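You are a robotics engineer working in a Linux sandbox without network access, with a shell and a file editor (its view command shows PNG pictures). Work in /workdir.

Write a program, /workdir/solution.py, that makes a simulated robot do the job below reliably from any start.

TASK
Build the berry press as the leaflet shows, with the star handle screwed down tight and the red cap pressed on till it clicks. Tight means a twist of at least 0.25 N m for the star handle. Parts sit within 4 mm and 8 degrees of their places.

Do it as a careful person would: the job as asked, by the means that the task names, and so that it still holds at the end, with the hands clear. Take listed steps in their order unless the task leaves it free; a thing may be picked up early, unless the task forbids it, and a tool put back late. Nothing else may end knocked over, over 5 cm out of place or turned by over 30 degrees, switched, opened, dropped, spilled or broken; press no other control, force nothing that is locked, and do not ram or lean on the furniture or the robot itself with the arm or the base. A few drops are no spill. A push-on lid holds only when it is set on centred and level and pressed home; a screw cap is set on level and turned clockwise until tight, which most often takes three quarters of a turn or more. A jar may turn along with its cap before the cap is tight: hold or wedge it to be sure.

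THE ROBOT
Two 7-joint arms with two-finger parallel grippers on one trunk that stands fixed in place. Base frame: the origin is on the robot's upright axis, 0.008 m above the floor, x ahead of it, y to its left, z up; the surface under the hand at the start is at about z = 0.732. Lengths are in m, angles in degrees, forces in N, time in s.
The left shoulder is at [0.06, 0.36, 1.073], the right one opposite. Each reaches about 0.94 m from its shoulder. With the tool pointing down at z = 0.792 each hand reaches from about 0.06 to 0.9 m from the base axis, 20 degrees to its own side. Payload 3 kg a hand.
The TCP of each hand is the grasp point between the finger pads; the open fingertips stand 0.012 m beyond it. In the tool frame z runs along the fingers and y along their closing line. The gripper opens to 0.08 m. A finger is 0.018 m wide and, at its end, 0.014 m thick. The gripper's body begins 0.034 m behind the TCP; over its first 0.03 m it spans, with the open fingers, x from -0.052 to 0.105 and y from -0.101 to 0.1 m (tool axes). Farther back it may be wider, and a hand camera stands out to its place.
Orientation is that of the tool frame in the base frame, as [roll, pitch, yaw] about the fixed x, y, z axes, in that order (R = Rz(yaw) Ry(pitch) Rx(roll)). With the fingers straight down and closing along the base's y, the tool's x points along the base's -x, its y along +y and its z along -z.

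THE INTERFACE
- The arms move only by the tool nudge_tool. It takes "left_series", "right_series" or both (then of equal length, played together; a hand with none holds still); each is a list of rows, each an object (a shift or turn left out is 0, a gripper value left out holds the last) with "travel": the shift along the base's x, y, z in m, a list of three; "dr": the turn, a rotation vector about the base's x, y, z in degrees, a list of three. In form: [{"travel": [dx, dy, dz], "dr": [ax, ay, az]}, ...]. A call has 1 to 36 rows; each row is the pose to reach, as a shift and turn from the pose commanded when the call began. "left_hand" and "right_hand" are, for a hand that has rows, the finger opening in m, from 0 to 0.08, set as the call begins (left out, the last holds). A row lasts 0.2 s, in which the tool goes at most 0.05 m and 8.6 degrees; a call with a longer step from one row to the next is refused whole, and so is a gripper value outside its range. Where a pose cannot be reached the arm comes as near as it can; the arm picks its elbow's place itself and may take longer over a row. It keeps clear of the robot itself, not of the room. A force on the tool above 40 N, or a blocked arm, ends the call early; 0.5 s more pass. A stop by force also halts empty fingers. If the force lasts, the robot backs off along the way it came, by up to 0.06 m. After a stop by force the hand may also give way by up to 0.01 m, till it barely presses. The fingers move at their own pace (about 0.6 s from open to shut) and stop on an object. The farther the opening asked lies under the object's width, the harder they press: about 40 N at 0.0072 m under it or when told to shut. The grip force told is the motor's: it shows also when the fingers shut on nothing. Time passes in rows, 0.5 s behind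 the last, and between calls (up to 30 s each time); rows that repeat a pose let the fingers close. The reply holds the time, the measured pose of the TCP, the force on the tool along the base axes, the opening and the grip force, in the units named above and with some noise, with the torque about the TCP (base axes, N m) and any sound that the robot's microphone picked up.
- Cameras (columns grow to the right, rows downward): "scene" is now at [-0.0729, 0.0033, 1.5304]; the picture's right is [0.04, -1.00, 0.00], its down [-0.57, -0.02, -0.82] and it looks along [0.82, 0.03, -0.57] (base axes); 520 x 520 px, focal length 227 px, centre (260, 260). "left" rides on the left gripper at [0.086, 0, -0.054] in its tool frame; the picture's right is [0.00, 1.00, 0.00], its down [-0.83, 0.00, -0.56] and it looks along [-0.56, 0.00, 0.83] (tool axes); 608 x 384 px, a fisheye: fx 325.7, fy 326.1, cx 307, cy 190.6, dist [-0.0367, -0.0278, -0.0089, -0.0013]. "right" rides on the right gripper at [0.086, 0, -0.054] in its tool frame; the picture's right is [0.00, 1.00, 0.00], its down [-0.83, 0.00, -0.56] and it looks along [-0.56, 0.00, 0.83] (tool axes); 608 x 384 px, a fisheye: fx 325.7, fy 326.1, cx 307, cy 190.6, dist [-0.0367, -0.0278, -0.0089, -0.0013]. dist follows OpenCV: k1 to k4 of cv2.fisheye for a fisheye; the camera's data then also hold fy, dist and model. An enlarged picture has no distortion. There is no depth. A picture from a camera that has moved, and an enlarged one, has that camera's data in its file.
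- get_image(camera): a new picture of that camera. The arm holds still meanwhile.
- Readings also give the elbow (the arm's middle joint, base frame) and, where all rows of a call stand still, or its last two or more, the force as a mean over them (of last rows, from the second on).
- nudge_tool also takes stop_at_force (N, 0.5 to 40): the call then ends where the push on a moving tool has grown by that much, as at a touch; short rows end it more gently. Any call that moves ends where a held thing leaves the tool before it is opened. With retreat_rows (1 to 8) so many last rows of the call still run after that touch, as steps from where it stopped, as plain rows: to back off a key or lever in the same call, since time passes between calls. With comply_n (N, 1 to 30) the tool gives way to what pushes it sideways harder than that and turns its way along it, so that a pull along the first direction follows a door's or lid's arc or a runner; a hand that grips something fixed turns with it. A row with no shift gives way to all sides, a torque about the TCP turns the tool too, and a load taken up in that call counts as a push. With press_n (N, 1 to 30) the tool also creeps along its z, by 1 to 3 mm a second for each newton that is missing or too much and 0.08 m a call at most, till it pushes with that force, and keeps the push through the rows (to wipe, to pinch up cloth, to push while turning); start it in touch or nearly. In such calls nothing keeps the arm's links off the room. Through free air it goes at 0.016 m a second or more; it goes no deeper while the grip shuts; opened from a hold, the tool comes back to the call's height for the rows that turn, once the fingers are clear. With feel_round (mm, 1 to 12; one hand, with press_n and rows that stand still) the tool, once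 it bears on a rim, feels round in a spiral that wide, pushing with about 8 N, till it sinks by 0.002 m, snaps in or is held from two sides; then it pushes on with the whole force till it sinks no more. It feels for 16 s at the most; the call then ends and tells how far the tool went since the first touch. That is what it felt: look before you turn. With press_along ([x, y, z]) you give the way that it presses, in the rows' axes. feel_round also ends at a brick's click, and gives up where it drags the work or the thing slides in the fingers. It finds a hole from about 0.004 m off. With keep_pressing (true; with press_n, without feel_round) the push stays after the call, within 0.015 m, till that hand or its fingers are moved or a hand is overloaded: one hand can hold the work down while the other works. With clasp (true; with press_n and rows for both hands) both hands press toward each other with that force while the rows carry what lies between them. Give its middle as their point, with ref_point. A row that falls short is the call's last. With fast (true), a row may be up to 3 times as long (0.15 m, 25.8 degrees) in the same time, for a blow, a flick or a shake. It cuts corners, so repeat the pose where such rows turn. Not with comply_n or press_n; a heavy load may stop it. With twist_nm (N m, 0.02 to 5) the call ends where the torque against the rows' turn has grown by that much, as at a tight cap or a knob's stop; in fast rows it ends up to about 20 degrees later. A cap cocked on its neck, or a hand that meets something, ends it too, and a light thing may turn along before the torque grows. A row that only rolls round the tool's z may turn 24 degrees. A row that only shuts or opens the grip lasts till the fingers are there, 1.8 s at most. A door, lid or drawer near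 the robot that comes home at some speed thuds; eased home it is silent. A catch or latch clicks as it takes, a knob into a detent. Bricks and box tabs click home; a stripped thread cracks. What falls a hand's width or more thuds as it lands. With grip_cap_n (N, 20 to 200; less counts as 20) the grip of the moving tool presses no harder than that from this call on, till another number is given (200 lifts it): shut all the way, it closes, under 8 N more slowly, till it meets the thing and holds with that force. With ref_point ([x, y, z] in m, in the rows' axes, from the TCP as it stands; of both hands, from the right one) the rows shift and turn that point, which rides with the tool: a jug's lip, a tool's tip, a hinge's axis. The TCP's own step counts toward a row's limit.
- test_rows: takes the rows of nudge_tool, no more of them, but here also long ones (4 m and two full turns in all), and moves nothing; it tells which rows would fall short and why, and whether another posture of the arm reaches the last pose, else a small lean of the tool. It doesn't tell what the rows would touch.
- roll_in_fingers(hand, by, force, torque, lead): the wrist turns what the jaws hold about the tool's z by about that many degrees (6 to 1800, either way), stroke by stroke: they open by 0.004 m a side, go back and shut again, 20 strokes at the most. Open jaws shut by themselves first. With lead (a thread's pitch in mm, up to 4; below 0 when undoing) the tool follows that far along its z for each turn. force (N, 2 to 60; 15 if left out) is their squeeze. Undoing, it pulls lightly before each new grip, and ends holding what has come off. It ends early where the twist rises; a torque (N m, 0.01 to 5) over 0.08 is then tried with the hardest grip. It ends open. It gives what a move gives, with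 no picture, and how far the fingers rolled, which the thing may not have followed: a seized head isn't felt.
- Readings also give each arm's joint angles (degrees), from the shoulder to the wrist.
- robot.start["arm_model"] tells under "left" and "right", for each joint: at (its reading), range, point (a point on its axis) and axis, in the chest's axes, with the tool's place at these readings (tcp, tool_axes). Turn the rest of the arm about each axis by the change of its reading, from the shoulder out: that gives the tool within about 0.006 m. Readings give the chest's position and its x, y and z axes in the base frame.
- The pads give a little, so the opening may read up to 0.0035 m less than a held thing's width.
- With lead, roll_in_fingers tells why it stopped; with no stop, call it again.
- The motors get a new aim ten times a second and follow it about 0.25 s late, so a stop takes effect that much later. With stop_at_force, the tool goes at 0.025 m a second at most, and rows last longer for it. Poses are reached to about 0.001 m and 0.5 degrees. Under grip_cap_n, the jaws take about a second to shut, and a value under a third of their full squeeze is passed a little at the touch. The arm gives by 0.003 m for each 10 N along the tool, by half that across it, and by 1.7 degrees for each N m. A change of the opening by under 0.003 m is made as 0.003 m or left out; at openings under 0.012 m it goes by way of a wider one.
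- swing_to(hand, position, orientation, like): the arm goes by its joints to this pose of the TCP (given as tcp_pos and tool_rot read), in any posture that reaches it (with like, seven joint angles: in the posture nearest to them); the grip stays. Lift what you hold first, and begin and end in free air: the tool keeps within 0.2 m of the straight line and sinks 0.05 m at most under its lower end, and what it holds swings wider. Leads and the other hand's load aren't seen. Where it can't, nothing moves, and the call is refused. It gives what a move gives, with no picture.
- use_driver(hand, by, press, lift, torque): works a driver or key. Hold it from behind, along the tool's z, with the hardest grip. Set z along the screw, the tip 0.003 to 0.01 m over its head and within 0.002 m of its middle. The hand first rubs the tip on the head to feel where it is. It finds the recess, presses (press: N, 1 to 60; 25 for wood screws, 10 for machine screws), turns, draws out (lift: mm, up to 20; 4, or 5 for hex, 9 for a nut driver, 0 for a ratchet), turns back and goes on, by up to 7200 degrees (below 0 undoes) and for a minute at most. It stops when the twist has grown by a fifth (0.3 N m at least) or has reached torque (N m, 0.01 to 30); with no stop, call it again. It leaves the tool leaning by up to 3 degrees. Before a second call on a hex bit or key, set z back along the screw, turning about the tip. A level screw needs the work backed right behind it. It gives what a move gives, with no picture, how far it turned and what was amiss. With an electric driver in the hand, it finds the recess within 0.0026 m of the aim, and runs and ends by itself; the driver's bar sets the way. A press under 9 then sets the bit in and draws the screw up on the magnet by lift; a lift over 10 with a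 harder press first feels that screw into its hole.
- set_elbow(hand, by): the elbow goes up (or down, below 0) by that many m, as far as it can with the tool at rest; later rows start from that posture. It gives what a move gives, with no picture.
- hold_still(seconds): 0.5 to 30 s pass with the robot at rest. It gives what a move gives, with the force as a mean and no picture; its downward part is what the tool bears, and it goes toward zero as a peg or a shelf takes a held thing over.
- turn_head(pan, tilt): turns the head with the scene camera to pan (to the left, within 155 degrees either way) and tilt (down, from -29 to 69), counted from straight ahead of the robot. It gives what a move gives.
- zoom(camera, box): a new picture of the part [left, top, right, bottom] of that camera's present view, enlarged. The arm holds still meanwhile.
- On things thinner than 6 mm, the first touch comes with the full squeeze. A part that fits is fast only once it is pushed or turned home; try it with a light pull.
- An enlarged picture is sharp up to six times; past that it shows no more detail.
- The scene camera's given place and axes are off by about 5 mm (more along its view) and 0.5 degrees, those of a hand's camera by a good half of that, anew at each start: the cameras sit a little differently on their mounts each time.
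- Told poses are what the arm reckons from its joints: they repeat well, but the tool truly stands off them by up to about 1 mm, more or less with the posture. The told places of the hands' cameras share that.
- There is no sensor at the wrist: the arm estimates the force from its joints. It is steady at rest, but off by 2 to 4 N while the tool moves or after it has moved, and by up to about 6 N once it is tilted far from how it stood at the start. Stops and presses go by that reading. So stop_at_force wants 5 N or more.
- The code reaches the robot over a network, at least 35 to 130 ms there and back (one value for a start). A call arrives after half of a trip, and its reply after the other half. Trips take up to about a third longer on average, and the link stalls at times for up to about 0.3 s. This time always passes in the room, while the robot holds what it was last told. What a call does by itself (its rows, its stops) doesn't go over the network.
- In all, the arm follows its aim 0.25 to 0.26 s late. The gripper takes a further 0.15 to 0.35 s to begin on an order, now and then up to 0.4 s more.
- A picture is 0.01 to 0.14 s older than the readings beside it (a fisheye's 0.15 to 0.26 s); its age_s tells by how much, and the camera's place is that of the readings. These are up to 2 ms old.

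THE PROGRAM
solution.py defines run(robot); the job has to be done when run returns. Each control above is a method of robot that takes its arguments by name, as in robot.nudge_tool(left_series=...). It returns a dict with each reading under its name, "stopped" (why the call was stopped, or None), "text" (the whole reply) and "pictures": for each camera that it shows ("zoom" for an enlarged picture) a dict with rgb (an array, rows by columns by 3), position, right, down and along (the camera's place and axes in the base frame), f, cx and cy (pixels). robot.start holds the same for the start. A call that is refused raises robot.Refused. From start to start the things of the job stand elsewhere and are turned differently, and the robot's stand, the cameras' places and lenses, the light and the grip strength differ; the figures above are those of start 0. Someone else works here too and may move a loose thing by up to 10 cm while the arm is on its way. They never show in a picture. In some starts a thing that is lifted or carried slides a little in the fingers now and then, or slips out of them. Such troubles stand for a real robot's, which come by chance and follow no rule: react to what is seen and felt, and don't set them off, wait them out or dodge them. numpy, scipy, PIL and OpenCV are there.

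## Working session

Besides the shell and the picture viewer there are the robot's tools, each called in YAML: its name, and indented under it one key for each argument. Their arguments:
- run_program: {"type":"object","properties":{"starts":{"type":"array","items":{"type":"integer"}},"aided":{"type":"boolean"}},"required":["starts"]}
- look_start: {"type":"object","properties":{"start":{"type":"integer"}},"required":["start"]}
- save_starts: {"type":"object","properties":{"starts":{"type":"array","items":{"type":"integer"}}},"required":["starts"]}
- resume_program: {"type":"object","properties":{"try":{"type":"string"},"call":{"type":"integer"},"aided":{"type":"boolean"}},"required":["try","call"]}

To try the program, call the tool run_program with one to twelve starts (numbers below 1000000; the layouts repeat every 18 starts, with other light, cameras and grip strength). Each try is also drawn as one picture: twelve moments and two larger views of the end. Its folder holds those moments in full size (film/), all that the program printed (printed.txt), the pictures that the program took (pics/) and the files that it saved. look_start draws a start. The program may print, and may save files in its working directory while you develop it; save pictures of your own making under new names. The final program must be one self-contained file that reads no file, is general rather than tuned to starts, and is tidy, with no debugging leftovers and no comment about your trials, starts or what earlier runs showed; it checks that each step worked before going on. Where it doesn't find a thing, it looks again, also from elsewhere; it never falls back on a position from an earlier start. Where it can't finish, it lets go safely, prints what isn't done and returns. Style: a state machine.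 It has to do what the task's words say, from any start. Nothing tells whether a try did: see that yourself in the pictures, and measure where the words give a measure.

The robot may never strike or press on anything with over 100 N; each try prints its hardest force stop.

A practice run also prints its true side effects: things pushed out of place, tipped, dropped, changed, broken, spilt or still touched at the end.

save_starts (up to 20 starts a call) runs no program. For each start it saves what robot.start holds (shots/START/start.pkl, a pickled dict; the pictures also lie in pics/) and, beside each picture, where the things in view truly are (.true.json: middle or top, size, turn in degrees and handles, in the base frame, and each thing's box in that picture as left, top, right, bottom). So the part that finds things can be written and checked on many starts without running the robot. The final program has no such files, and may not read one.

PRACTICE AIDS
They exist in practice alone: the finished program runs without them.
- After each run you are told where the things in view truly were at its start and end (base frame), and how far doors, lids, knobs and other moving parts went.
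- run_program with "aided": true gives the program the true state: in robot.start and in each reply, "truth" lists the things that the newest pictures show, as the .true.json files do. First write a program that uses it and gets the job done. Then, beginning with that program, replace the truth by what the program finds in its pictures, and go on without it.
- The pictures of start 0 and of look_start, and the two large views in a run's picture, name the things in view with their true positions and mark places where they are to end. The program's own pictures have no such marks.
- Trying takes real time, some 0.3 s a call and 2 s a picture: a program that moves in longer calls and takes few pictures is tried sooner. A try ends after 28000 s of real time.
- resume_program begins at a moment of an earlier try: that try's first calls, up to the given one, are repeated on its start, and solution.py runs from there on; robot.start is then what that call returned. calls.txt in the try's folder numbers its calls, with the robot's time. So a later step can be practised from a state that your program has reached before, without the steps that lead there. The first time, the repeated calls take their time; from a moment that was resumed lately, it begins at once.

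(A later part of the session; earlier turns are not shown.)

View /workdir/a.png

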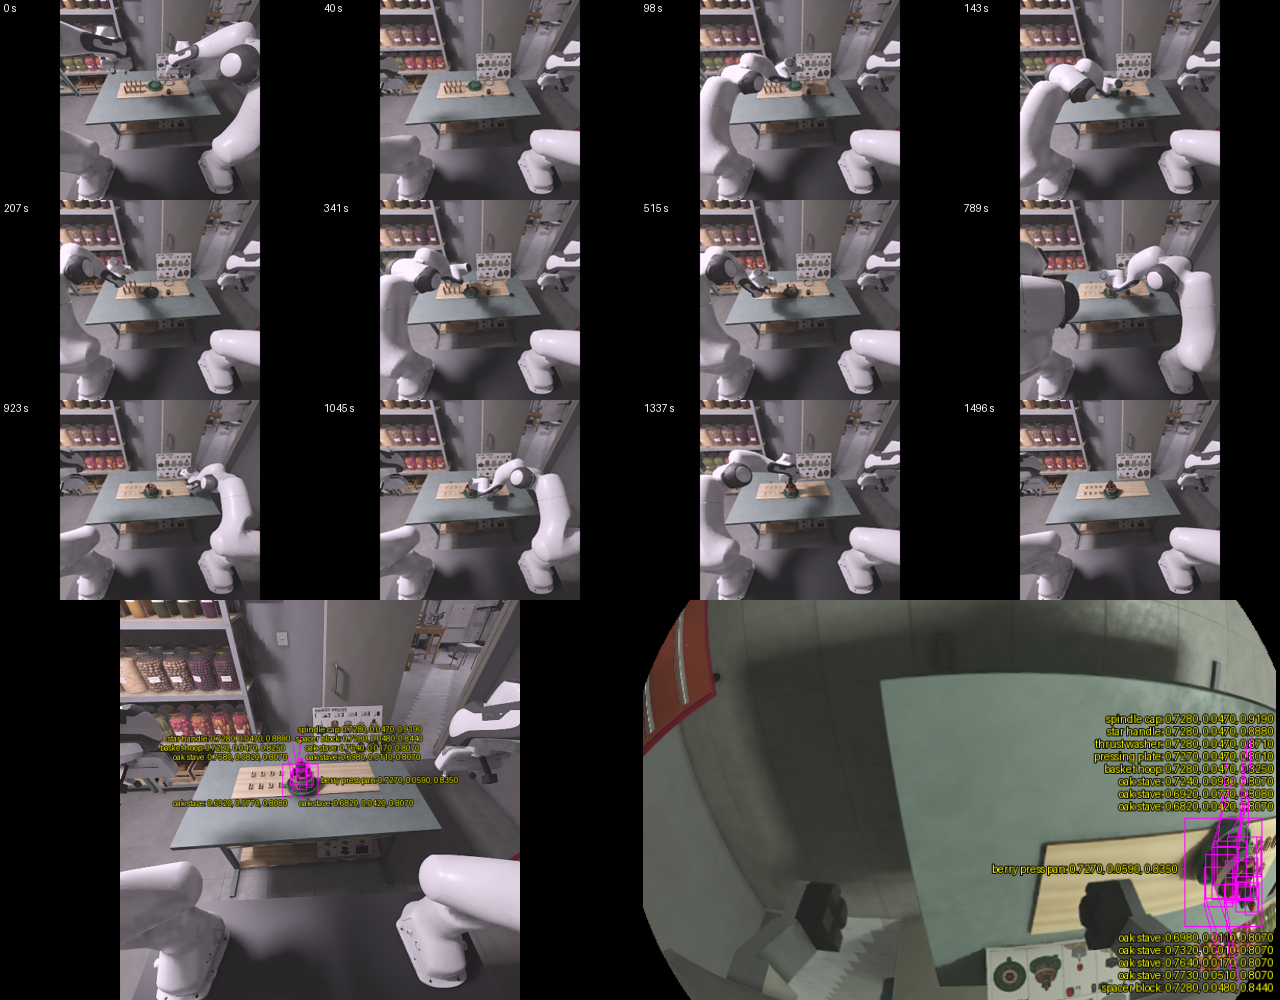

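```bash
cd /workdir && cat mk.sh && wc -l src/*.py && ls && cat src/h_build.py
```

```text
#!/bin/sh
cd /workdir; cat src/[a-h]_*.py > solution.py; [ "$1" = final ] || cat dev/debug.py >> solution.py
python -c "import solution"; wc -l solution.py
  108 src/a_head.py
  132 src/b_shapes.py
  169 src/c_parts.py
  265 src/d_vision.py
   72 src/e_kin.py
  238 src/f_arm.py
  204 src/g_scene.py
  580 src/h_build.py
 1768 total
a.png
all.png
b.png
dev
ed.py
exlib.py
h.png
k.png
mk.sh
mont.py
p.png
p.sh
pics
q.sh
runs
s.png
shots
solution.py
src
start0
tab.py
tab.txt
tab2.py
tab3.py
w.png
# ---------------------------------------------------------- the state machine

HOVER = 0.05        # how far above a grip the hand waits
MARGIN = 0.010      # how far above its guide a part waits
LET_GO = 0.007      # how much wider than a part the fingers let go of it
SQUEEZE = 0.004     # how far the hands aim into a hoop that they clasp
TIGHT = 0.42        # the twist that the handle is given, in N m


def clasping(heading, lean):
    """A half-open hand beside the hoop, with a corner of each fingertip on the middle of its wall."""
    tool = leaning(heading, lean)
    corners = carry(tool, lattice((-0.009, 0.009), [0], [FINGERTIP]))
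    wall = np.sqrt(HOOP.shape.high[0] ** 2 - (HALF_OPEN / 2) ** 2)
    return placed(tool, [wall, 0, 0] - corners[corners[:, 0].argmin()])


def squeezing(clasp, depth):
    """A clasp that aims into the hoop's wall."""
    return nudged(clasp, -depth * unit(clasp[:3, 3] * [1, 1, 0]))


def pushing(clasp):
    """A clasp moved up, so that the fingertips' slanted ends bear on the hoop's rim."""
    return nudged(clasp, HOOP.shape.high[2] * UP + 0.006 * clasp[:3, 0] * np.sign(clasp[2, 0]))


CLASPS = [clasping(0, -26), clasping(0, -38), clasping(180, 50)]


class Build:
    """Each state is a method that does one step, checks it and returns the next state."""

    TRIES = 10

    def __init__(self, robot):
        self.link = Link(robot)
        self.scene = Scene(self.link)
        self.arms = [Arm(self.link, side) for side in ("left", "right")]
        self.part = self.hold = self.grasp = None
        self.fallback, self.setbacks, self.failed_holds = self.survey, 0, []

    def run(self):
        state = self.survey
        while state:
            try:
                state = state()
            except Trouble as trouble:
                print(f"{state.__name__}: {trouble}")
                self.setbacks += 3 - self.setbacks % 3 if "passed its limit" in str(trouble) else 1
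                state = self.recover if self.setbacks < self.TRIES else self.give_up

    # Helpers

    def use(self, arm):
        for other in self.arms:
            if other is not arm:
                other.go_home(self.scene.obstacles())
        self.arm = arm or self.arm

    def look_at(self, part, like, *asides):
        top = part.place + UP * (part.skin[:, 2].max() - part.place[2] + MM)
        self.arm.go_look(top, 0.12 + part.shape.size / 2.5, like, self.scene.obstacles(), asides)
        return self.arm.view()

    def look_over(self, point):
        """Two wide views of what lies round a point, by the nearer arm; from other sides after setbacks."""
        self.use(min(self.arms, key=lambda arm: norm(point - arm.linkage.shoulder)))
        target, views = np.r_[point[:2], self.scene.bench.place[2] + 0.05], []
        for side in ((-60, 60), (-90, 10), (-10, 90))[self.setbacks // 2 % 3]:
            like = leaning(bearing(point - self.arm.linkage.shoulder) + side, 56)
            self.arm.go_look(target, 0.25, like, self.scene.obstacles())
            views.append(self.arm.view())
        return views

    def measure(self, part, views, travel, spin):
        """Fit a part to the views. If they don't show it, it counts as lost."""
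        scene, expected = self.scene, part.pose
        if part.kind is CAP:  # it looks much alike standing and lying, so every way up is tried
            part.pose, part.last_seen = None, expected
            scene.search_nearby(CAP, views[-2:], expected[:3, 3])
        share = 0 if part.pose is None else fit(Doubt(part, travel, spin), views, scene.things())
        least = 0.85 * part.kind.clarity
        if share and scene.is_on(part):  # a stave's neighbours share its edges, and the basket shades the plate
            least = {STAVE: STAVE.clarity, PLATE: PLATE.clarity / 3}.get(part.kind, least)
        if share < least:
            part.lose(expected)
            raise Trouble(f"the {part.kind.name} is not where it should be")

    def check_seat(self, part, fall=0.0):
        """Look at a part that may have fallen some way towards its seat, and tell its misfit."""
        part.pose = raised(part.pose, -0.7 * fall)
        views = [self.look_at(part, self.arm.pose, aside) for aside in (-20, 20)]
        self.scene.track_pan(views)
        self.measure(part, views, (2, 2, 2 + 0.4 * fall / MM), (5, 5, 20 if part.kind is HANDLE else 2))
        return self.scene.misfit(part)

    def pick_stance(self, arm, part, hold):
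        tools = [part.pose @ turned @ hold.tool for turned in part.kind.turns]
        return arm.stance(tools, hold.opening, self.scene.obstacles(part), MM * np.arange(4), HOVER)

    def put_stance(self, arm, part, hold, limit=np.inf):
        """The stance in which a part gets to the first free seat that its hold allows."""
        kind, obstacles = part.kind, self.scene.obstacles(part)
        for seat in self.scene.free_seats(part):
            tools = [self.scene.pan.pose @ seat @ turned @ hold.tool for turned in kind.turns]
            stance = arm.stance(tools, hold.width + LET_GO, obstacles, spaced(kind.proud + MM, kind.drop, 1.5 * MM),
                                kind.entry + MARGIN, limit)
            if stance:
                return stance
        return Stance()

    def park_stance(self, stands, arm, part, hold, limit=np.inf):
        """The stance in which a part is put down on one of some stands, to be taken anew."""
        tools = [stand @ turned @ hold.tool for stand in stands for turned in part.kind.turns]
        return arm.stance(tools, hold.width + LET_GO, self.scene.obstacles(part), MM * np.arange(1, 9), HOVER, limit)

    def distrust(self, hold):
        """How much a hold is like those that have just failed."""
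        changes = (change(hold.tool, failed.tool) for failed in self.failed_holds)
        return sum(np.exp(-norm(travel) / 0.04 - norm(spin)) for travel, spin in changes)

    def choose(self, part):
        """The arm, hold and grasp that get a part to its seat most easily, or else to a handier place."""
        grasps = cache(lambda arm, hold: self.pick_stance(arm, part, hold))
        goals = [self.put_stance, *(partial(self.park_stance, stands) for stands in self.scene.stands(part.kind))]
        least, choice = np.inf, None
        for (detour, goal_stance), hold in product(enumerate(goals), sorted(part.kind.holds, key=lambda hold: hold.cost)):
            for arm in self.arms:
                cost = 15 * detour + hold.cost + 0.7 * (arm is not self.arm)
                if cost < least:
                    cost += self.distrust(hold) ** 3 + grasps(arm, hold).cost
                if cost < least:
                    cost += goal_stance(arm, part, hold, least - cost).cost
                if cost < least:
                    least, choice = cost, (arm, hold, grasps(arm, hold))
        return choice

    def plan(self, part):
        choice = self.choose(part)
        if not choice:
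            raise Trouble(f"there is no way to take the {part.kind.name}")
        arm, self.hold, self.grasp = choice
        self.use(arm)

    def hover_pose(self, tool):
        """Where the open fingers wait before they go down on both sides of a part."""
        return nudged(tool, HOVER * unit(UP - tool[2, 1] * tool[:3, 1]))

    def take(self, part, tool, hold):
        """Go down from the hover, and close the fingers on a part."""
        self.arm.move(nudged(tool, 0.6 * change(tool, self.hover_pose(tool))[0]), hold.opening)
        if self.arm.lower(tool) > 3 * MM:
            raise Trouble(f"the hand met something on its way to the {part.kind.name}")
        self.arm.grip(0)
        self.check_grip(part, hold.width)

    def check_grip(self, part, width):
        if not max(width - 4.5 * MM, 1.5 * MM) < self.arm.opening < width + 2.5 * MM:
            raise Trouble(f"the {part.kind.name} is not in the fingers")

    def check_load(self):
        """See how the part sits in the fingers. Gives the view and the part as it hangs there."""
        arm, things = self.arm, self.scene.things()
        self.check_grip(self.part, self.hold.width)
        view = arm.view()
        still, slid, swung = (Thing(arm.load.shape, arm.pose @ arm.load.pose) for _ in range(3))
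        shares = {still: fit(Doubt(still, (1, 0.4, 1), 0.4, arm.pose), [view], things) + 0.06,
                  slid: fit(Doubt(slid, (4, 0.4, 4), (1, 8, 1), arm.pose), [view], things),
                  swung: fit(Doubt(swung, (5, 1, 5), 14, arm.pose), [view], things) - 0.12}
        held = max(shares, key=shares.get)
        if shares[held] < 0.4:
            raise Trouble(f"the {self.part.kind.name} is not to be made out in the fingers")
        arm.load.pose = inv(arm.pose) @ held.pose
        self.hold = Hold(inv(arm.load.pose), self.hold.width, 0)
        return view, held

    def set_down(self, stance, entry):
        """Lower the part and let go of it, if it gets down to where it is guided."""
        part, arm = self.part, self.arm
        self.link.sounds.clear()
        guided = entry - stance.lift - 5 * MM
        short = arm.lower(stance.tool)
        if short > guided and part.kind is STAVE:
            arm.follow([arm.pose] * 2, press_n=8, feel_round=5, press_along=(-UP).tolist())
            short = arm.pose[2, 3] - stance.tool[2, 3]
        elif guided > short > 3 * MM:
            short = arm.lower(stance.tool, 12)
        self.check_grip(part, self.hold.width)
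        if short > max(guided, 1.5 * MM):
            arm.move(raised(arm.pose, MARGIN))
            raise Trouble(f"the {part.kind.name} caught on its way down")
        part.pose, arm.load = arm.pose @ arm.load.pose, None
        arm.grip(self.hold.width + LET_GO)
        arm.move(raised(arm.pose, HOVER), step=0.012)

    def take_stock(self):
        """Take the hands away and see with the head camera what has moved."""
        self.use(None)
        view = self.scene.overview()
        if not self.scene.track_pan([view]):
            self.scene.find_pan(view)
        missed = self.part and self.part.pose is None and self.part.last_seen is not None
        self.scene.take_stock(view, self.part if missed else None)

    def stand_over(self, tools, opening, *touched, lifts=(0,)):
        """Hover over the easiest of some poses. Gives that pose."""
        obstacles = self.scene.obstacles(*touched)
        stances = {arm: arm.stance(tools, opening, obstacles, lifts, HOVER) for arm in self.arms}
        arm = min(stances, key=lambda arm: stances[arm].cost + 0.5 * (arm is not self.arm))
        if not stances[arm]:
            raise Trouble("neither arm gets there")
        self.use(arm)
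        arm.travel(raised(stances[arm].tool, HOVER), stances[arm].joints, self.scene.obstacles(), opening)
        return stances[arm].tool

    def clasp_stances(self, pose):
        """For each arm its stance, on opposite sides of the hoop; the arm that is at the press comes first."""
        obstacles, choices = self.scene.obstacles(*self.scene.mounted()), []
        arms = sorted(self.arms, key=lambda arm: arm is not self.arm)
        for heading in np.arange(45, 136, 15) - bearing(pose[:3, 0]):
            sides = {arm: pose @ turn("z", heading + 180 * (arm.side == "right")) for arm in arms}
            choices.append({arm: arm.stance(side @ CLASPS, HALF_OPEN, obstacles, [0], HOVER) for arm, side in sides.items()})
        stances = min(choices, key=lambda choice: sum(stance.cost for stance in choice.values()))
        if not all(stances.values()):
            raise Trouble("the hands do not both get to the hoop")
        return stances

    def work_both_hands(self, hoop, start, path):
        """Clasp the hoop, which is at `start`, from two sides, and lead each hand along the path of its clasp."""
        series = {}
        for arm, stance in self.clasp_stances(start).items():
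            tools = path(inv(start) @ stance.tool)
            things = self.scene.things() + [other.hand for other in self.arms if other is not arm]
            arm.travel(raised(tools[0], HOVER), stance.joints, Obstacles(self.scene.bench, things), HALF_OPEN)
            arm.move(tools[0], step=0.008)
            count = 35 // (len(tools) - 1)
            series |= arm.rows([nudged(first, *np.multiply(change(first, second), min(row / (count - 1), 1)))
                                for first, second in zip(tools, tools[1:]) for row in range(1, count + 1)])
        self.link.call("nudge_tool", **series)
        for arm in self.arms:
            arm.move(raised(arm.pose, HOVER), step=0.012)
        self.use(self.arm)

    def check_hoop(self, slack):
        """Look at the hoop, which may hang anywhere along the staves. Tells whether it is in its place."""
        hoop = self.scene.first(HOOP)
        hoop.pose = raised(self.scene.pan.pose @ hoop.seat, HOOP.drop)
        beside, above, lean = self.check_seat(hoop, HOOP.drop)
        hoop.done = np.hypot(beside, above) < slack and lean < 4
        return hoop.done

    def hardship(self, pans):
        """For each pose of the pan, the strain of the hardest reach that building on it takes."""
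        def easiest(arm, tools):
            poses = (np.array(pans)[:, None] @ tools).reshape(-1, 4, 4)
            return arm.linkage.solve(poses)[1].reshape(len(pans), -1).min(1)
        left, right = self.arms
        upright = [shift(z=0.23) @ turned @ leaning(0, 0) for turned in turns(3)]
        plate = [shift(z=0.21) @ turned @ PLATE.holds[0].tool for turned in turns(8)]
        jobs = [easiest(left, [seat @ turned @ STAVE.holds[0].tool for turned in turns(2)]) for seat in STAVE.seats]
        jobs += [easiest(right, plate), np.minimum(easiest(left, upright), easiest(right, upright))]
        return np.max(jobs, 0)

    def best_stand(self):
        """Where on the board the pan is easy to work on and clear of the next part, without moving it needlessly."""
        scene, pan = self.scene, self.scene.pan
        clutter = scene.obstacles(pan, *scene.mounted()).points[:-1]
        stands, costs = [pan.pose], [-0.8]
        for spot in carry(scene.bench.pose, lattice(spaced(-0.08, 0.04, 0.01), spaced(-0.08, 0.06, 0.01), [0])):
            stand = placed(pan.pose, [*spot[:2], pan.place[2]])
            room = min(Thing(PAN.shape, pose).gap(clutter).min() for pose in through([pan.pose, stand], 0.02))
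            if room > 6 * MM:
                stands.append(stand)
                costs.append(4 * norm(spot - pan.place) + 10 * (0.03 - room))
        if self.part:
            costs = costs + 150 * np.maximum(0.13 - cdist(np.array(stands)[:, :3, 3], self.part.skin).min(1), 0)
        return stands[np.argmin(self.hardship(stands) + costs)]

    # States: getting ready

    def survey(self):
        if self.scene.bench.pose is not None:
            self.use(None)
        for arm in self.arms:
            arm.move(arm.home)
        view = self.scene.overview()
        self.scene.find_pan(view)
        self.scene.find_board(view)
        return self.calibrate

    def calibrate(self):
        """Look at the pan from all round, to learn its place and how the cameras sit."""
        scene, views = self.scene, []
        for arm in self.arms:
            ahead = bearing(scene.pan.place - arm.linkage.shoulder)
            for heading, lean in (-80, 0), (-35, 72), (35, 72), (80, 0):
                arm.go_look(scene.pan.place + 0.06 * UP, 0.26, leaning(ahead + heading, lean), scene.obstacles())
                views.append(arm.view())
            arm.go_home(scene.obstacles())
        overview = scene.overview()
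        if calibrate(scene.pan, [overview, *views], scene.things()) < PAN.clarity + 0.12 - 0.04 * min(self.setbacks, 3):
            raise Trouble("the views of the pan do not agree")
        scene.orient_pan(views)
        scene.find_board(overview)
        scene.find_leaflet([scene.glance(), overview])
        scene.take_stock(overview)
        self.fallback = self.arrange
        return self.arrange

    def arrange(self):
        """Slide the heavy pan by its spindle, if its slots are out of easy reach or a part lies too close to it."""
        scene, pan, (hold,) = self.scene, self.scene.pan, PAN.holds
        stand = self.best_stand()
        if stand is pan.pose:
            return self.drag if self.part else self.next_part
        tools = [pan.pose @ turned @ hold.tool for turned in PAN.turns]
        tool = self.stand_over(tools, hold.opening, lifts=spaced(0, 0.06, 0.005))
        expected = pan.place
        if not scene.track_pan([self.arm.view()]) or norm(pan.place - expected) > 4 * MM:
            self.take_stock()
            raise Trouble("the pan is not where it was")
        self.take(pan, tool, hold)
        start = self.arm.pose
        self.arm.move(nudged(start, stand[:3, 3] - pan.place + 2 * MM * UP), step=0.003)
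        scene.move_pan(nudged(pan.pose, change(start, self.arm.pose)[0] * [1, 1, 0]))
        self.arm.grip(hold.opening)
        self.arm.move(raised(self.arm.pose, pan.place[2] + 0.2 - start[2, 3]))
        if not scene.track_pan([self.look_at(pan, self.arm.pose, aside) for aside in (-15, 15)]):
            self.take_stock()
        if np.isinf(self.hardship([pan.pose])[0]):
            raise Trouble("the pan is still out of reach")
        return self.next_part

    # States: one part after the other

    def next_part(self):
        """Go on in the leaflet's order. Of the staves, take one that has fallen, or else the handiest."""
        def effort(part):
            if part.pose is None or part.kind is not STAVE:
                return np.inf
            if abs(part.pose[2, 2]) < 0.97:
                return 0 if self.choose(part) else 100
            return min(99, *(self.pick_stance(arm, part, part.kind.holds[0]).cost for arm in self.arms))
        self.fallback = self.find
        due = [part for part in self.scene.parts if not part.done]
        if not due:
            return self.finish
        self.part = part = min((part for part in due if part.kind is due[0].kind), key=effort)
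        if part.pose is None:
            return self.find
        if part.mounted:
            return {HOOP: self.settle, HANDLE: self.screw, CAP: self.press}[part.kind]
        if self.scene.is_on(part):
            return self.inspect
        if self.choose(part):
            return self.approach
        beside_pan = norm((part.place - self.scene.pan.place)[:2]) > PAN.shape.high[0]
        return self.arrange if beside_pan else self.drag

    def find(self):
        """See what has moved. Look for lost parts where they were last, then all over the table."""
        scene, kind = self.scene, self.part.kind
        self.take_stock()
        places = list(carry(scene.bench.pose, lattice((0.1, -0.16), (0.13, -0.13, 0.39, -0.39), [0])))
        for part in scene.lost(kind):
            if part.last_seen is not None:
                last = part.last_seen[:3, 3]
                places = [last] + sorted(places, key=lambda place: norm(place - last))
        hunches = {}
        for place in places:
            if scene.lost(kind):
                hunches |= scene.search_nearby(kind, self.look_over(place), place)
        if all(part.mounted or part.pose is None for part in scene.parts if part.kind is kind) and scene.lost(kind):
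            if not hunches or self.setbacks < 2:
                raise Trouble(f"the {kind.name} is not to be seen")
            scene.lost(kind)[0].pose = max(hunches, key=hunches.get).pose
        return self.next_part

    def drag(self):
        """Slide a part that no grip gets to into the open, under the shut fingertips."""
        part, start = self.part, self.part.pose
        top = shift(*part.place[:2], part.skin[:, 2].max() + FINGERTIP + 2 * MM)
        part.lose(start)
        tool = self.stand_over([top @ leaning(*angles) for angles in product(range(0, 360, 15), (0, -20, 40))], 0)
        obstacles, slides = self.scene.obstacles(), [np.zeros(3)]
        least = min(Thing(part.shape, start).gap(obstacles.points).min(), 0) - 1.5 * MM
        for heading in range(0, 360, 10):
            for slide in spaced(np.zeros(3), polar(0.08, heading), 0.005):
                if (Thing(part.shape, nudged(start, slide)).gap(obstacles.points).min() < least
                        or obstacles.gap(Thing(hand_shape(0), nudged(tool, slide)), graze=0.01) < 1.5 * MM):
                    break
                slides.append(slide)
        ends = start[:3, 3] + slides
        slide = slides[np.minimum(cdist(ends, obstacles.points).min(1), obstacles.bench.gap(ends + 0.15 * UP, 0.15)).argmax()]
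        self.arm.lower(raised(tool, -0.015), 7)
        self.arm.move(nudged(self.arm.pose, slide), step=0.004, press_n=7, press_along=(-UP).tolist())
        part.lose(nudged(start, slide))
        raise Trouble(f"the {part.kind.name} had to be slid into the open")

    def approach(self):
        """Measure the part from two sides, the second time from right above the grip."""
        part = self.part
        large = part.kind in (STAVE, HOOP)
        self.plan(part)
        views = [self.look_at(part, self.grasp.tool, -30, 30)]
        self.measure(part, views, 4 if large else (7, 7, 4), 3 if large else 12)
        self.plan(part)
        for _ in range(4):
            hover = self.hover_pose(self.grasp.tool)
            if len(views) > 1 and self.arm.is_at(hover, 0.012):
                return self.pick
            self.arm.travel(hover, self.grasp.joints, self.scene.obstacles(), self.hold.width + 0.028)
            views.append(self.arm.view())
            self.measure(part, views, 3, 2 if large else 6)
            self.grasp = self.pick_stance(self.arm, part, self.hold)
            if not self.grasp:
                self.failed_holds.append(self.hold)
                self.plan(part)
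        raise Trouble(f"no grip on the {part.kind.name} could be settled on")

    def pick(self):
        part, arm = self.part, self.arm
        self.scene.align_rack(part)
        self.failed_holds.append(self.hold)
        self.take(part, self.grasp.tool, self.hold)
        self.failed_holds.clear()
        arm.load = Thing(part.shape, inv(arm.pose) @ raised(self.grasp.tool, -self.grasp.lift) @ inv(self.hold.tool))
        part.lose(part.pose)
        arm.move(raised(arm.pose, 0.035), step=0.006)
        return self.carry

    def carry(self):
        """Bring the part over its seat, till a picture shows the two in line."""
        part, arm = self.part, self.arm
        self.check_load()
        for looks in range(5):
            self.grasp = self.put_stance(arm, part, self.hold)
            if not self.grasp:
                return self.park
            hover = raised(self.grasp.tool, part.kind.entry + MARGIN - self.grasp.lift)
            if looks and arm.is_at(hover, 0.004):
                arm.move(raised(hover, -MARGIN / 2))
                return self.insert
            if arm.is_at(hover, 0.03):
                arm.move(hover, step=0.01)
            else:
                arm.travel(hover, self.grasp.joints, self.scene.obstacles())
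            view, held = self.check_load()
            if not self.scene.track_pan([view], [held]):
                self.take_stock()
        raise Trouble(f"the {part.kind.name} could not be lined up with its seat")

    def insert(self):
        self.set_down(self.grasp, self.part.kind.entry)
        return self.inspect

    def inspect(self):
        """See whether the part has gone down to its seat."""
        scene, part = self.scene, self.part
        beside, above, _ = self.check_seat(part, scene.misfit(part)[1] - part.kind.proud)
        if not scene.is_on(part):
            raise Trouble(f"the {part.kind.name} is {beside / MM:.0f} mm beside and {above / MM:.0f} mm above its seat")
        part.seat = scene.nearest_seat(part)
        if part.kind is PLATE:  # leaning staves may hold it up till the spacer comes down on it
            part.pose = scene.pan.pose @ part.seat
        part.mounted, part.done, self.setbacks = True, part.kind not in (HOOP, HANDLE, CAP), 0
        return self.next_part

    def park(self):
        """Put the part down, to take it anew with a better grip."""
        part, arm = self.part, self.arm
        for stands in self.scene.stands(part.kind):
            stance = self.park_stance(stands, arm, part, self.hold)
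            if stance:
                arm.travel(raised(stance.tool, 0.03), stance.joints, self.scene.obstacles())
                self.set_down(stance, STAVE.entry - 3 * MM)
                part.lose(part.pose)
                raise Trouble(f"the {part.kind.name} needs another grip")
        raise Trouble(f"there is no place to put the {part.kind.name} down")

    # States: fastening

    def settle(self):
        """The hoop tends to catch on the staves. Both hands push it down, and centre it on its posts."""
        def push_down(clasp):
            poses = raised(askew, 0.012), askew, raised(seat, -5.5 * MM)
            return [pose @ pushing(clasp) for pose in poses] + [raised(seat, 0.01) @ squeezing(pushing(clasp), -LET_GO)]

        def centre(clasp):
            centred = raised(seat, 3 * MM)
            poses = askew, placed(seat, [*hoop.place[:2], centred[2, 3]]), centred, raised(seat, -MM)
            return [askew @ squeezing(clasp, -LET_GO), *(pose @ squeezing(clasp, SQUEEZE) for pose in poses),
                    seat @ squeezing(clasp, -LET_GO)]

        hoop = self.part
        for slack in MM * np.array([2.2, 2.4, 2.8, 3.4]):
            seat = self.scene.pan.pose @ hoop.seat
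            askew = nudged(placed(seat, hoop.place), spin=np.cross(UP, hoop.pose[:3, 2]) * np.sign(hoop.pose[2, 2]))
            self.work_both_hands(hoop, askew, push_down if self.scene.misfit(hoop)[1] > 1.8 * MM else centre)
            if self.check_hoop(slack):
                return self.next_part
        raise Trouble("the hoop does not settle on its posts")

    def screw(self):
        part, pan, hold = self.part, self.scene.pan, HANDLE.holds[0]
        upright = shift(*pan.place[:2], part.place[2] + 5 * MM) @ turn("z", bearing(part.pose[:3, 0]))
        tool = self.stand_over([upright @ turned @ leaning(0, 0) for turned in turns(6)], hold.opening, part)
        self.take(part, tool, hold)
        for _ in range(6):
            reply = self.link.call("roll_in_fingers", hand=self.arm.side, by=720, force=30, torque=TIGHT, lead=1.25)
            if reply["stopped"]:
                break
            self.arm.move(shift(*pan.place[:2], self.arm.pose[2, 3]) @ leaning(bearing(self.arm.pose[:3, 0]), 0))
        self.arm.move(raised(self.arm.pose, HOVER), WIDE_OPEN, step=0.01)
        above = self.check_seat(part, self.scene.misfit(part)[1])[1]
        if "torque asked for" not in (reply["stopped"] or "") or above > 3.5 * MM:
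            raise Trouble("the star handle is not down tight")
        part.done = True
        return self.next_part

    def press(self):
        part, pan = self.part, self.scene.pan
        top = pan.pose @ part.seat @ shift(z=CAP.shape.high[2] + CAP.proud + FINGERTIP)
        tool = self.stand_over([top @ turned @ leaning(0, 0) for turned in turns(12)], 0, part, pan)
        self.arm.lower(raised(tool, 2 * MM))
        free = self.arm.reading("contact_force")[2]
        for _ in range(14):
            clicked = any("snap" in sound or "click" in sound for sound in self.link.sounds)
            if clicked or self.arm.reading("contact_force")[2] - free > 32:
                break
            self.arm.move(raised(self.arm.pose, -1.5 * MM))
        self.arm.move(raised(self.arm.pose, HOVER))
        if self.check_seat(part)[1] > 3 * MM or not clicked:
            raise Trouble("the red cap has not clicked home")
        part.done = True
        return self.next_part

    # States: ends and mishaps

    def finish(self):
        """See that the hoop has kept its place, and take the hands away."""
        if not self.check_hoop(3.4 * MM):
            raise Trouble("the hoop has shifted")
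        self.use(None)
        print("The press is built.")

    def recover(self):
        """Get the hand clear, and take the work up again."""
        arm = self.arm
        if arm.load and arm.opening < 1.5 * MM:
            self.part.lose(arm.pose @ arm.load.pose)
            arm.load = None
        arm.back_off()
        if arm.load:
            return self.carry if self.setbacks % 3 else self.park
        return self.fallback

    def let_go(self):
        """Lower what the hand still holds till it touches, and open the fingers."""
        arm = self.arm
        if arm.load:
            arm.lower(raised(arm.pose, self.scene.bench.place[2] - arm.pose[2, 3]), 6)
            arm.load = None
        arm.back_off()

    def give_up(self):
        """Put down what is held, take the hands away and tell what is left."""
        steps = [self.park] * bool(self.arm.load) + [self.let_go, lambda: self.use(None)]
        for step in steps if self.scene.bench.pose is not None else ():
            try:
                step()
            except Trouble as trouble:
                print(trouble)
        print("Not done:", ", ".join(part.kind.name for part in self.scene.parts if not part.done) or "the last look")


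def run(robot):
    Build(robot).run()
```

```bash
cd /workdir && cat src/a_head.py src/b_shapes.py src/c_parts.py
```

```text
"""Build the berry press: staves, hoop, plate, spacer, washer, star handle, cap.

Every part is known by its shape. The head camera finds it roughly and a hand
camera fits the shape to the picture's edges: where the part lies, how it sits
in the fingers, and whether it ended in its place. Grips and paths are chosen
against the arms' reach and a model of everything seen so far. The class Build
at the end is the state machine. Lengths are in m, angles in degrees, and poses
are 4 x 4 matrices in the base frame unless said otherwise.
"""
from copy import copy
from dataclasses import dataclass
from functools import cache, partial
from itertools import combinations, islice, product

import cv2
import numpy as np
from numpy.linalg import inv, norm
from scipy.spatial import ConvexHull, KDTree
from scipy.spatial.distance import cdist
from scipy.spatial.transform import Rotation

MM = 0.001
UP = np.array([0.0, 0.0, 1.0])


# --------------------------------------------------------------------- poses

def shift(x=0.0, y=0.0, z=0.0):
    pose = np.eye(4)
    pose[:3, 3] = x, y, z
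    return pose


def turn(axis, degrees):
    pose = np.eye(4)
    pose[:3, :3] = Rotation.from_euler(axis, degrees, degrees=True).as_matrix()
    return pose


def leaning(heading, lean):
    """A tool that points down and by `lean` towards the heading, its camera on that side."""
    return turn("z", heading) @ turn("y", -lean) @ turn("x", 180)


def carry(pose, points):
    """The points of a frame, seen from outside it."""
    return np.asarray(points) @ pose[:3, :3].T + pose[:3, 3]


def within(pose, points):
    """Outside points, seen from within a frame."""
    return (np.asarray(points) - pose[:3, 3]) @ pose[:3, :3]


def nudged(pose, travel=(0, 0, 0), spin=(0, 0, 0)):
    """The pose, shifted and spun (a rotation vector, radians) about its own origin."""
    result = pose.copy()
    result[:3, :3] = cv2.Rodrigues(np.array(spin, float))[0] @ pose[:3, :3]
    result[:3, 3] += travel
    return result


def raised(pose, height):
    return nudged(pose, UP * height)


def placed(pose, point):
    return nudged(pose, np.asarray(point) - pose[:3, 3])


def change(first, second):
    """The travel and spin that lead from one pose to another."""
    spin = Rotation.from_matrix(second[:3, :3] @ first[:3, :3].T).as_rotvec()
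    return second[:3, 3] - first[:3, 3], spin


def through(poses, step=0.04, degrees=7.5):
    """Evenly spaced poses along a path, after its first one."""
    legs = [change(first, second) for first, second in zip(poses, poses[1:])]
    lengths = [max(norm(travel) / step, np.degrees(norm(spin)) / degrees, 1e-6) for travel, spin in legs]
    marks = np.cumsum([0] + lengths)
    path = []
    for done in np.interp(spaced(0, marks[-1], 1)[1:], marks, range(len(poses))):
        leg = min(int(done), len(legs) - 1)
        path.append(nudged(poses[leg], *np.multiply(legs[leg], done - leg)))
    return path


def unit(vectors):
    return vectors / np.maximum(norm(vectors, axis=-1, keepdims=True), 1e-12)


def angle(first, second):
    return np.degrees(np.arccos(np.clip(unit(first) @ unit(second), -1, 1)))


def bearing(vector):
    return np.degrees(np.arctan2(vector[1], vector[0]))


def spaced(first, last, step):
    return np.linspace(first, last, int(np.ceil(norm(np.subtract(last, first)) / step)) + 1)


def lattice(*axes):
    return np.stack(np.meshgrid(*axes, indexing="ij"), -1).reshape(-1, len(axes))


# -------------------------------------------------------------------- shapes
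# Shapes are given in mm. An edge is a row of a point and the edge's direction there.

def line(first, last, step):
    count = max(1, round(norm(last - first) / step))
    parts = (np.arange(count)[:, None] + 0.5) / count
    return np.hstack([first + parts * (last - first), np.tile(unit(last - first), (count, 1))])


def circle(centre, radius, step):
    around = np.linspace(0, 2 * np.pi, max(8, round(2 * np.pi * radius / step)), endpoint=False)
    outward = np.stack([np.cos(around), np.sin(around), 0 * around], 1)
    return np.hstack([centre + radius * outward, np.cross(UP, outward)])


def polar(radius, degrees, height=0.0):
    return np.array([radius * np.cos(np.radians(degrees)), radius * np.sin(np.radians(degrees)), height])


class Tube:
    """An upright round solid, with a bore or a narrower top if wanted."""

    def __init__(self, outer, bottom, top, bore=0, crown=None, at=(0, 0, 0)):
        sizes = MM * np.array([outer, bottom, top, bore, crown or outer])
        self.outer, self.bottom, self.top, self.bore, self.crown = sizes
        self.at = MM * np.array(at)

    def radius(self, height):
        return self.outer + (self.crown - self.outer) * (height - self.bottom) / (self.top - self.bottom)

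    def gap(self, points):
        x, y, z = (points - self.at).T
        out = np.hypot(x, y)
        wall = np.maximum(out - self.radius(z), self.bore - out if self.bore else -np.inf)
        return np.maximum(wall, np.maximum(self.bottom - z, z - self.top))

    def edges(self, eye, step):
        ends = self.bottom + 0.1 * MM, self.top - 0.1 * MM
        found = [circle(self.at + UP * z, radius, step)
                 for z in ends for radius in (self.radius(z), self.bore) if radius]
        eye = eye - self.at
        aside = np.degrees(np.arccos(np.clip(self.radius(eye[2]) / max(norm(eye[:2]), MM), -1, 1)))
        for side in (aside, -aside) if 0 < aside < 180 else ():
            found.append(line(*(self.at + polar(self.radius(z), bearing(eye) + side, z) for z in ends), step))
        return np.vstack(found)

    def skin(self, step):
        heights = spaced(self.bottom, self.top, 1.5 * step)
        return np.vstack([circle(self.at + UP * z, self.radius(z), step)[:, :3] for z in heights])


class Block:
    """A convex solid, given by its corners."""

    def __init__(self, corners, pose=shift()):
        corners = carry(pose, MM * np.vstack(corners))
        self.planes = np.unique(ConvexHull(corners).equations.round(7), axis=0)
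        faces = abs(corners @ self.planes[:, :3].T + self.planes[:, 3]) < 1e-6
        self.lines = [(corners[a], corners[b]) for a, b in combinations(range(len(corners)), 2)
                      if (faces[a] & faces[b]).sum() > 1]
        self.drawn = {}

    def gap(self, points):
        return (self.planes[:, :3] @ points.T + self.planes[:, 3:]).max(0)

    def edges(self, eye, step):
        if step not in self.drawn:
            self.drawn[step] = np.vstack([line(*ends, step) for ends in self.lines])
        return self.drawn[step]

    def skin(self, step):
        return np.vstack([spaced(*ends, step) for ends in self.lines])


def box(xs, ys, zs, pose=shift()):
    return Block(lattice(xs, ys, zs), pose)


class Shape:
    """Solids joined into one, and marks: further straight edges on their surface."""

    def __init__(self, *solids, marks=()):
        self.solids, self.marks = solids, MM * np.array(marks)
        self.skin = np.vstack([solid.skin(4 * MM) for solid in solids])
        self.low, self.high = self.skin.min(0), self.skin.max(0)
        self.size = norm(self.high - self.low)
        self.step = min(MM + self.size / 80, 8 * MM)

    def gap(self, points, most=0.03):
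        """How far the points lie outside the shape at least, counted up to `most`."""
        gaps = np.full(len(points), most)
        near = ((points > self.low - most) & (points < self.high + most)).all(1)
        if near.any():
            gaps[near] = np.min([solid.gap(points[near]) for solid in self.solids], 0, initial=most)
        return gaps

    def hides(self, points, eye):
        """Which of the points the shape hides from an eye."""
        rays = unit(eye - points) + 1e-12
        walls = (np.stack([self.low - MM, self.high + MM])[:, None] - points) / rays
        first, last = walls.min(0).max(1), np.minimum(walls.max(0).min(1), norm(eye - points, axis=1) - 0.03)
        depths = np.r_[0, MM, np.arange(2.5 * MM, self.size, 2.5 * MM)] + np.maximum(first, 0)[:, None]
        which, step = np.nonzero(depths < last[:, None])
        inside = self.gap(points[which] + rays[which] * depths[which, step, None]) < -0.05 * MM
        return np.bincount(which[inside], minlength=len(points)) > 0

    def outline(self, eye, step):
        """The edges that an eye sees of the shape, evenly spaced as it sees them."""
        edges = np.vstack([solid.edges(eye, step) for solid in self.solids]
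                          + [line(*ends, step) for ends in self.marks])
        lengths = norm(np.cross(edges[:, 3:], unit(eye - edges[:, :3])), axis=1)
        edges = edges[np.diff(np.cumsum(lengths).round(), prepend=0) > 0]
        return edges[~self.hides(edges[:, :3], eye)]


@cache
def hand_shape(opening):
    """The gripper with its camera and wrist, in the tool frame, for an opening in whole mm."""
    fingers = []
    for side in (1, -1):
        def across(*offsets):
            return side * (opening / 2 + np.array(offsets))
        fingers += [box((-9, 9), across(0, 14), (-7, 12)),
                    Block([lattice((-9, 9), across(5, 15), [-7]), lattice((-11, 11), across(9, 26), (-20, -34))])]
    return Shape(*fingers,
                 box((-20, 20), (-103, 103), (-100, -34)),
                 box((-52, 0), (-18, 18), (-80, -40)),
                 box((74, 110), (-20, 20), (-87, -53)),
                 Block([lattice([26], (-8, 8), (-100, -88)), lattice([80], (-8, 8), (-80, -68))]),
                 Tube(34, -100, -45, crown=20), Tube(46, -135, -100), Tube(60, -290, -135))


# ------------------------------------------------------------------ the parts
# The pan's origin is the middle of its underside, that of every other part its centre.

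@dataclass(eq=False)
class Thing:
    shape: Shape
    pose: np.ndarray = None

    @property
    def place(self):
        return self.pose[:3, 3]

    @property
    def skin(self):
        return carry(self.pose, self.shape.skin)

    def gap(self, points, most=0.03):
        return self.shape.gap(within(self.pose, points), most)

    def hides(self, points, eye):
        return self.shape.hides(within(self.pose, points), within(self.pose, eye))


@dataclass(eq=False)
class Hold:
    tool: np.ndarray        # the tool's pose in the frame of the upright part
    width: float
    cost: float
    room: float = 0.014     # how much wider than the part the fingers come down

    @property
    def opening(self):
        return self.width + self.room


@dataclass(eq=False)
class Kind:
    name: str
    shape: Shape
    turns: list             # the turns that leave it as it is
    holds: list
    seats: list = ()        # where it belongs, in the pan's frame
    entry: float = 0.0      # from how far above its seat it is guided
    drop: float = 0.0       # from how far above its seat it may be let go
    proud: float = 0.0      # how far above its seat it stays till it is fastened
    clarity: float = 0.57   # the share of its edges that a picture has to bear out


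@dataclass(eq=False)
class Part(Thing):
    kind: Kind = None
    seat: np.ndarray = None     # the seat that it was given
    last_seen: np.ndarray = None
    mounted: bool = False       # it is on the press
    done: bool = False          # and needs no more fastening

    def lose(self, last_seen):
        self.pose, self.last_seen = None, last_seen
        self.mounted = self.done = False


def facing(headings):
    return [turn("z", heading) for heading in headings]


def turns(count, either_way_up=False):
    flips = (0, 180) if either_way_up else (0,)
    return [turn("x", flip) @ turn("z", 360 * k / count) for flip in flips for k in range(count)]


def holds(width, point, heading, costs):
    """Holds across a width at a point (mm), one for each lean that has a cost."""
    return [Hold(shift(*MM * np.array(point)) @ leaning(heading, lean), width * MM, cost)
            for lean, cost in costs.items()]


def spare_holds(shape, widths, heights, aside=0, short=8):
    """Fingertip holds from all round, for a part that has fallen: across each heading's width, at each height."""
    spares = [Hold(shift(0, aside * MM, height * MM) @ leaning(heading, lean) @ shift(z=-short * MM), width * MM,
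                   6 + abs(heading) / 30 + abs(abs(lean) - 50) / 100 + rank / 4, 7 * MM)
              for (heading, width), (rank, height), lean
              in product(widths.items(), enumerate(heights), range(-170, 180, 20))]
    return [hold for hold in spares if hand_shape(round(hold.opening / MM)).gap(within(hold.tool, shape.skin)).min() > MM]


def grounded(shape, pose):
    """A pose, raised till the shape's lowest point is at height 0."""
    return raised(pose, -carry(pose, shape.skin)[:, 2].min())


def any_rests(kind):
    """Poses of a part every way up, leaving out those that look the same."""
    either_way_up = kind.turns[-1][2, 2] < 0
    rolls = range(0, 360 * (1 + either_way_up) // len(kind.turns), 30)
    return [grounded(kind.shape, turn("zyz", (roll, tilt, heading)))
            for roll, tilt in product(rolls, range(0, 181 - 90 * either_way_up, 15))
            for heading in np.arange(0, 360, 360 / round(1 + 29 * np.sin(np.radians(tilt))))]


SLOT = np.array([[41, -15, 30], [51, -15, 30], [51, 15, 30], [41, 15, 30]])
SPOUT_AND_POSTS = Shape(
    Block([lattice((-12, 12), [-82], (10, 24)), lattice((-7, 7), [-108], (10, 20))]),
    *(Tube(4.2, 12, 66, at=polar(59.6, 22.5 + 90 * k)) for k in range(4)))
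STAVE_CORNERS = np.vstack([lattice((-4.5, 4.5), (-14.5, 14.5), (-41.2, 41.2)),
                           lattice((-2.6, 2.6), (-12.5, 12.5), (-45, 45))])
# At these leans the spindle passes between the gripper's body and its camera.
ROUND_SPINDLE = {46: 0, 54: 0.4}
ANY_LEAN = {**ROUND_SPINDLE, 22: 0.3, 0: 0.3}

PAN = Kind(
    "pan",
    Shape(Tube(83.8, 11, 24, bore=78.8), Tube(79.5, 0, 12, crown=83.5), *SPOUT_AND_POSTS.solids,
          Block([polar(59.3, 22.5 + 45 * k, z) for k in range(8) for z in (12, 30)]),
          Tube(5.7, 30, 141), Tube(4.2, 140, 168), Tube(4.2, 168, 170, crown=2.8),
          marks=[carry(pose, SLOT[[side - 1, side]]) for pose in turns(8) for side in range(4)]),
    turns(24), holds(11.4, (0, 0, 90), 0, {48: 0}), clarity=0.5)
STAVE = Kind(
    "stave", Shape(Block(STAVE_CORNERS)), turns(2, True),
    holds(9, (0, -5.5, 37), 90, {38: 0}) + holds(9, (0, -2, 38), 90, {46: 0.3, 54: 1, -46: 2})
    + holds(9, (0, -10, 36), 90, {31: 0.4})
    + holds(29, (-11, 0, 36), 180, {-35: 3, -50: 3, -65: 3}) + holds(29, (-9, 0, 36), 0, {70: 3.5}),
    [pose @ shift(0.046, 0, 0.057) for pose in turns(8)], entry=0.018, drop=0.012)
HOOP = Kind(
    "hoop", Shape(Tube(57.4, -9, 9, bore=54.5)), turns(24, True),
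    [hold for side in (-56, 56) for hold in holds(4.4, (0, side, 11), 0, {**ROUND_SPINDLE, 20: 6, -20: 6})],
    [shift(z=0.075)], entry=0.036, drop=0.034)
PLATE = Kind(
    "pressing plate", Shape(Tube(39, -18, -8.8, bore=6.5), Tube(14, -8.8, 21, bore=6.5)), turns(24),
    holds(28, (0, 0, 14), 0, ROUND_SPINDLE),
    [shift(z=0.051)], entry=0.140, drop=0.07)
SPACER = Kind(
    "spacer", Shape(Tube(22.8, -21.7, 21.7, bore=6.7)), turns(24, True),
    holds(46, (0, 0, 15), 0, {**ROUND_SPINDLE, -46: 1.5}),
    [shift(z=0.094)], entry=0.098, drop=0.02, clarity=0.64)
WASHER = Kind(
    "washer", Shape(Tube(14.7, -5, 5, bore=7.4)), turns(24, True),
    holds(30, (0, 0, 10.5), 0, {**ROUND_SPINDLE, 22: 0.3, 62: 1.2}) + holds(30, (0, 0, 8), 0, {0: 0.3}),
    [shift(z=0.121)], entry=0.054, drop=0.025)
HANDLE = Kind(
    "star handle",
    Shape(Tube(13.5, -12, -3.5, bore=6.4), Tube(20.7, -4, 12, bore=6.4),
          *(Tube(6.4, -4, 12, at=polar(19.6, 60 * k)) for k in range(6))),
    turns(6), holds(48, (0, 0, 7), 0, ANY_LEAN),
    [shift(z=0.138)], entry=0.044, drop=0.016, proud=0.008, clarity=0.52)
CAP = Kind(
    "red cap", Shape(Tube(9, -10, 6, bore=5), Tube(8.5, 5, 6.4, bore=5.5), Tube(9, 6, 10, crown=4.8)), turns(24),
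    holds(18, (0, 0, 8), 0, ANY_LEAN) + holds(18, (-4, 0, 11), 0, {35: 1.2})
    + holds(18, (-6.5, 0, 3), 180, {-35: 1.5, -50: 1.5, -65: 1.5}),
    [shift(z=0.168)], entry=0.012, drop=0.005, proud=0.002, clarity=0.44)
STAVE.holds += spare_holds(STAVE.shape, {0: 29, 16: 30, -16: 30, 32: 29, -32: 29, 90: 9}, (18, 27, 0, 35, 9, 42))
STAVE.holds += spare_holds(STAVE.shape, {90: 9}, (18, 30, 0, 40), aside=8)
PLATE.holds += spare_holds(PLATE.shape, {0: 28}, [8], short=3)
SPACER.holds += spare_holds(SPACER.shape, {0: 46}, (0, 12), short=3)
WASHER.holds += spare_holds(WASHER.shape, {0: 30}, [0])
HANDLE.holds += spare_holds(HANDLE.shape, {0: 48, 30: 52}, [4])
CAP.holds += spare_holds(CAP.shape, {0: 18}, [0])

# The board's origin is the middle of its top, with x to the back and the rack on the left.
BOARD = box((-128, 128), (-390, 390), (-9, 0))
TABLE = box((-700, 500), (-900, 900), (-400, -9))
GROUND = Shape(BOARD, TABLE)
LEAFLET_CORNERS = np.vstack([lattice((-96, 96), (-210, 210), [0]), lattice((54, 57), (-210, 210), [265])])
LEAFLET = Shape(Block(LEAFLET_CORNERS))
BEHIND_BOARD = Block([lattice((135, 500), (-600, 30), [-9]), lattice((285, 500), (-600, 30), [270])])
HOLDERS = [shift(x, y, 0.045) @ turn("z", 90) for y, x in lattice(0.145 + 0.052 * np.arange(4), (-0.05, 0.05))]
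RACK = Shape(*(box((-10, 10), (-22, 22), (-45, -31), pose) for pose in HOLDERS))
BOARD_WITH_STAVES = Shape(BOARD, *(Block(STAVE_CORNERS, pose) for pose in HOLDERS))
```

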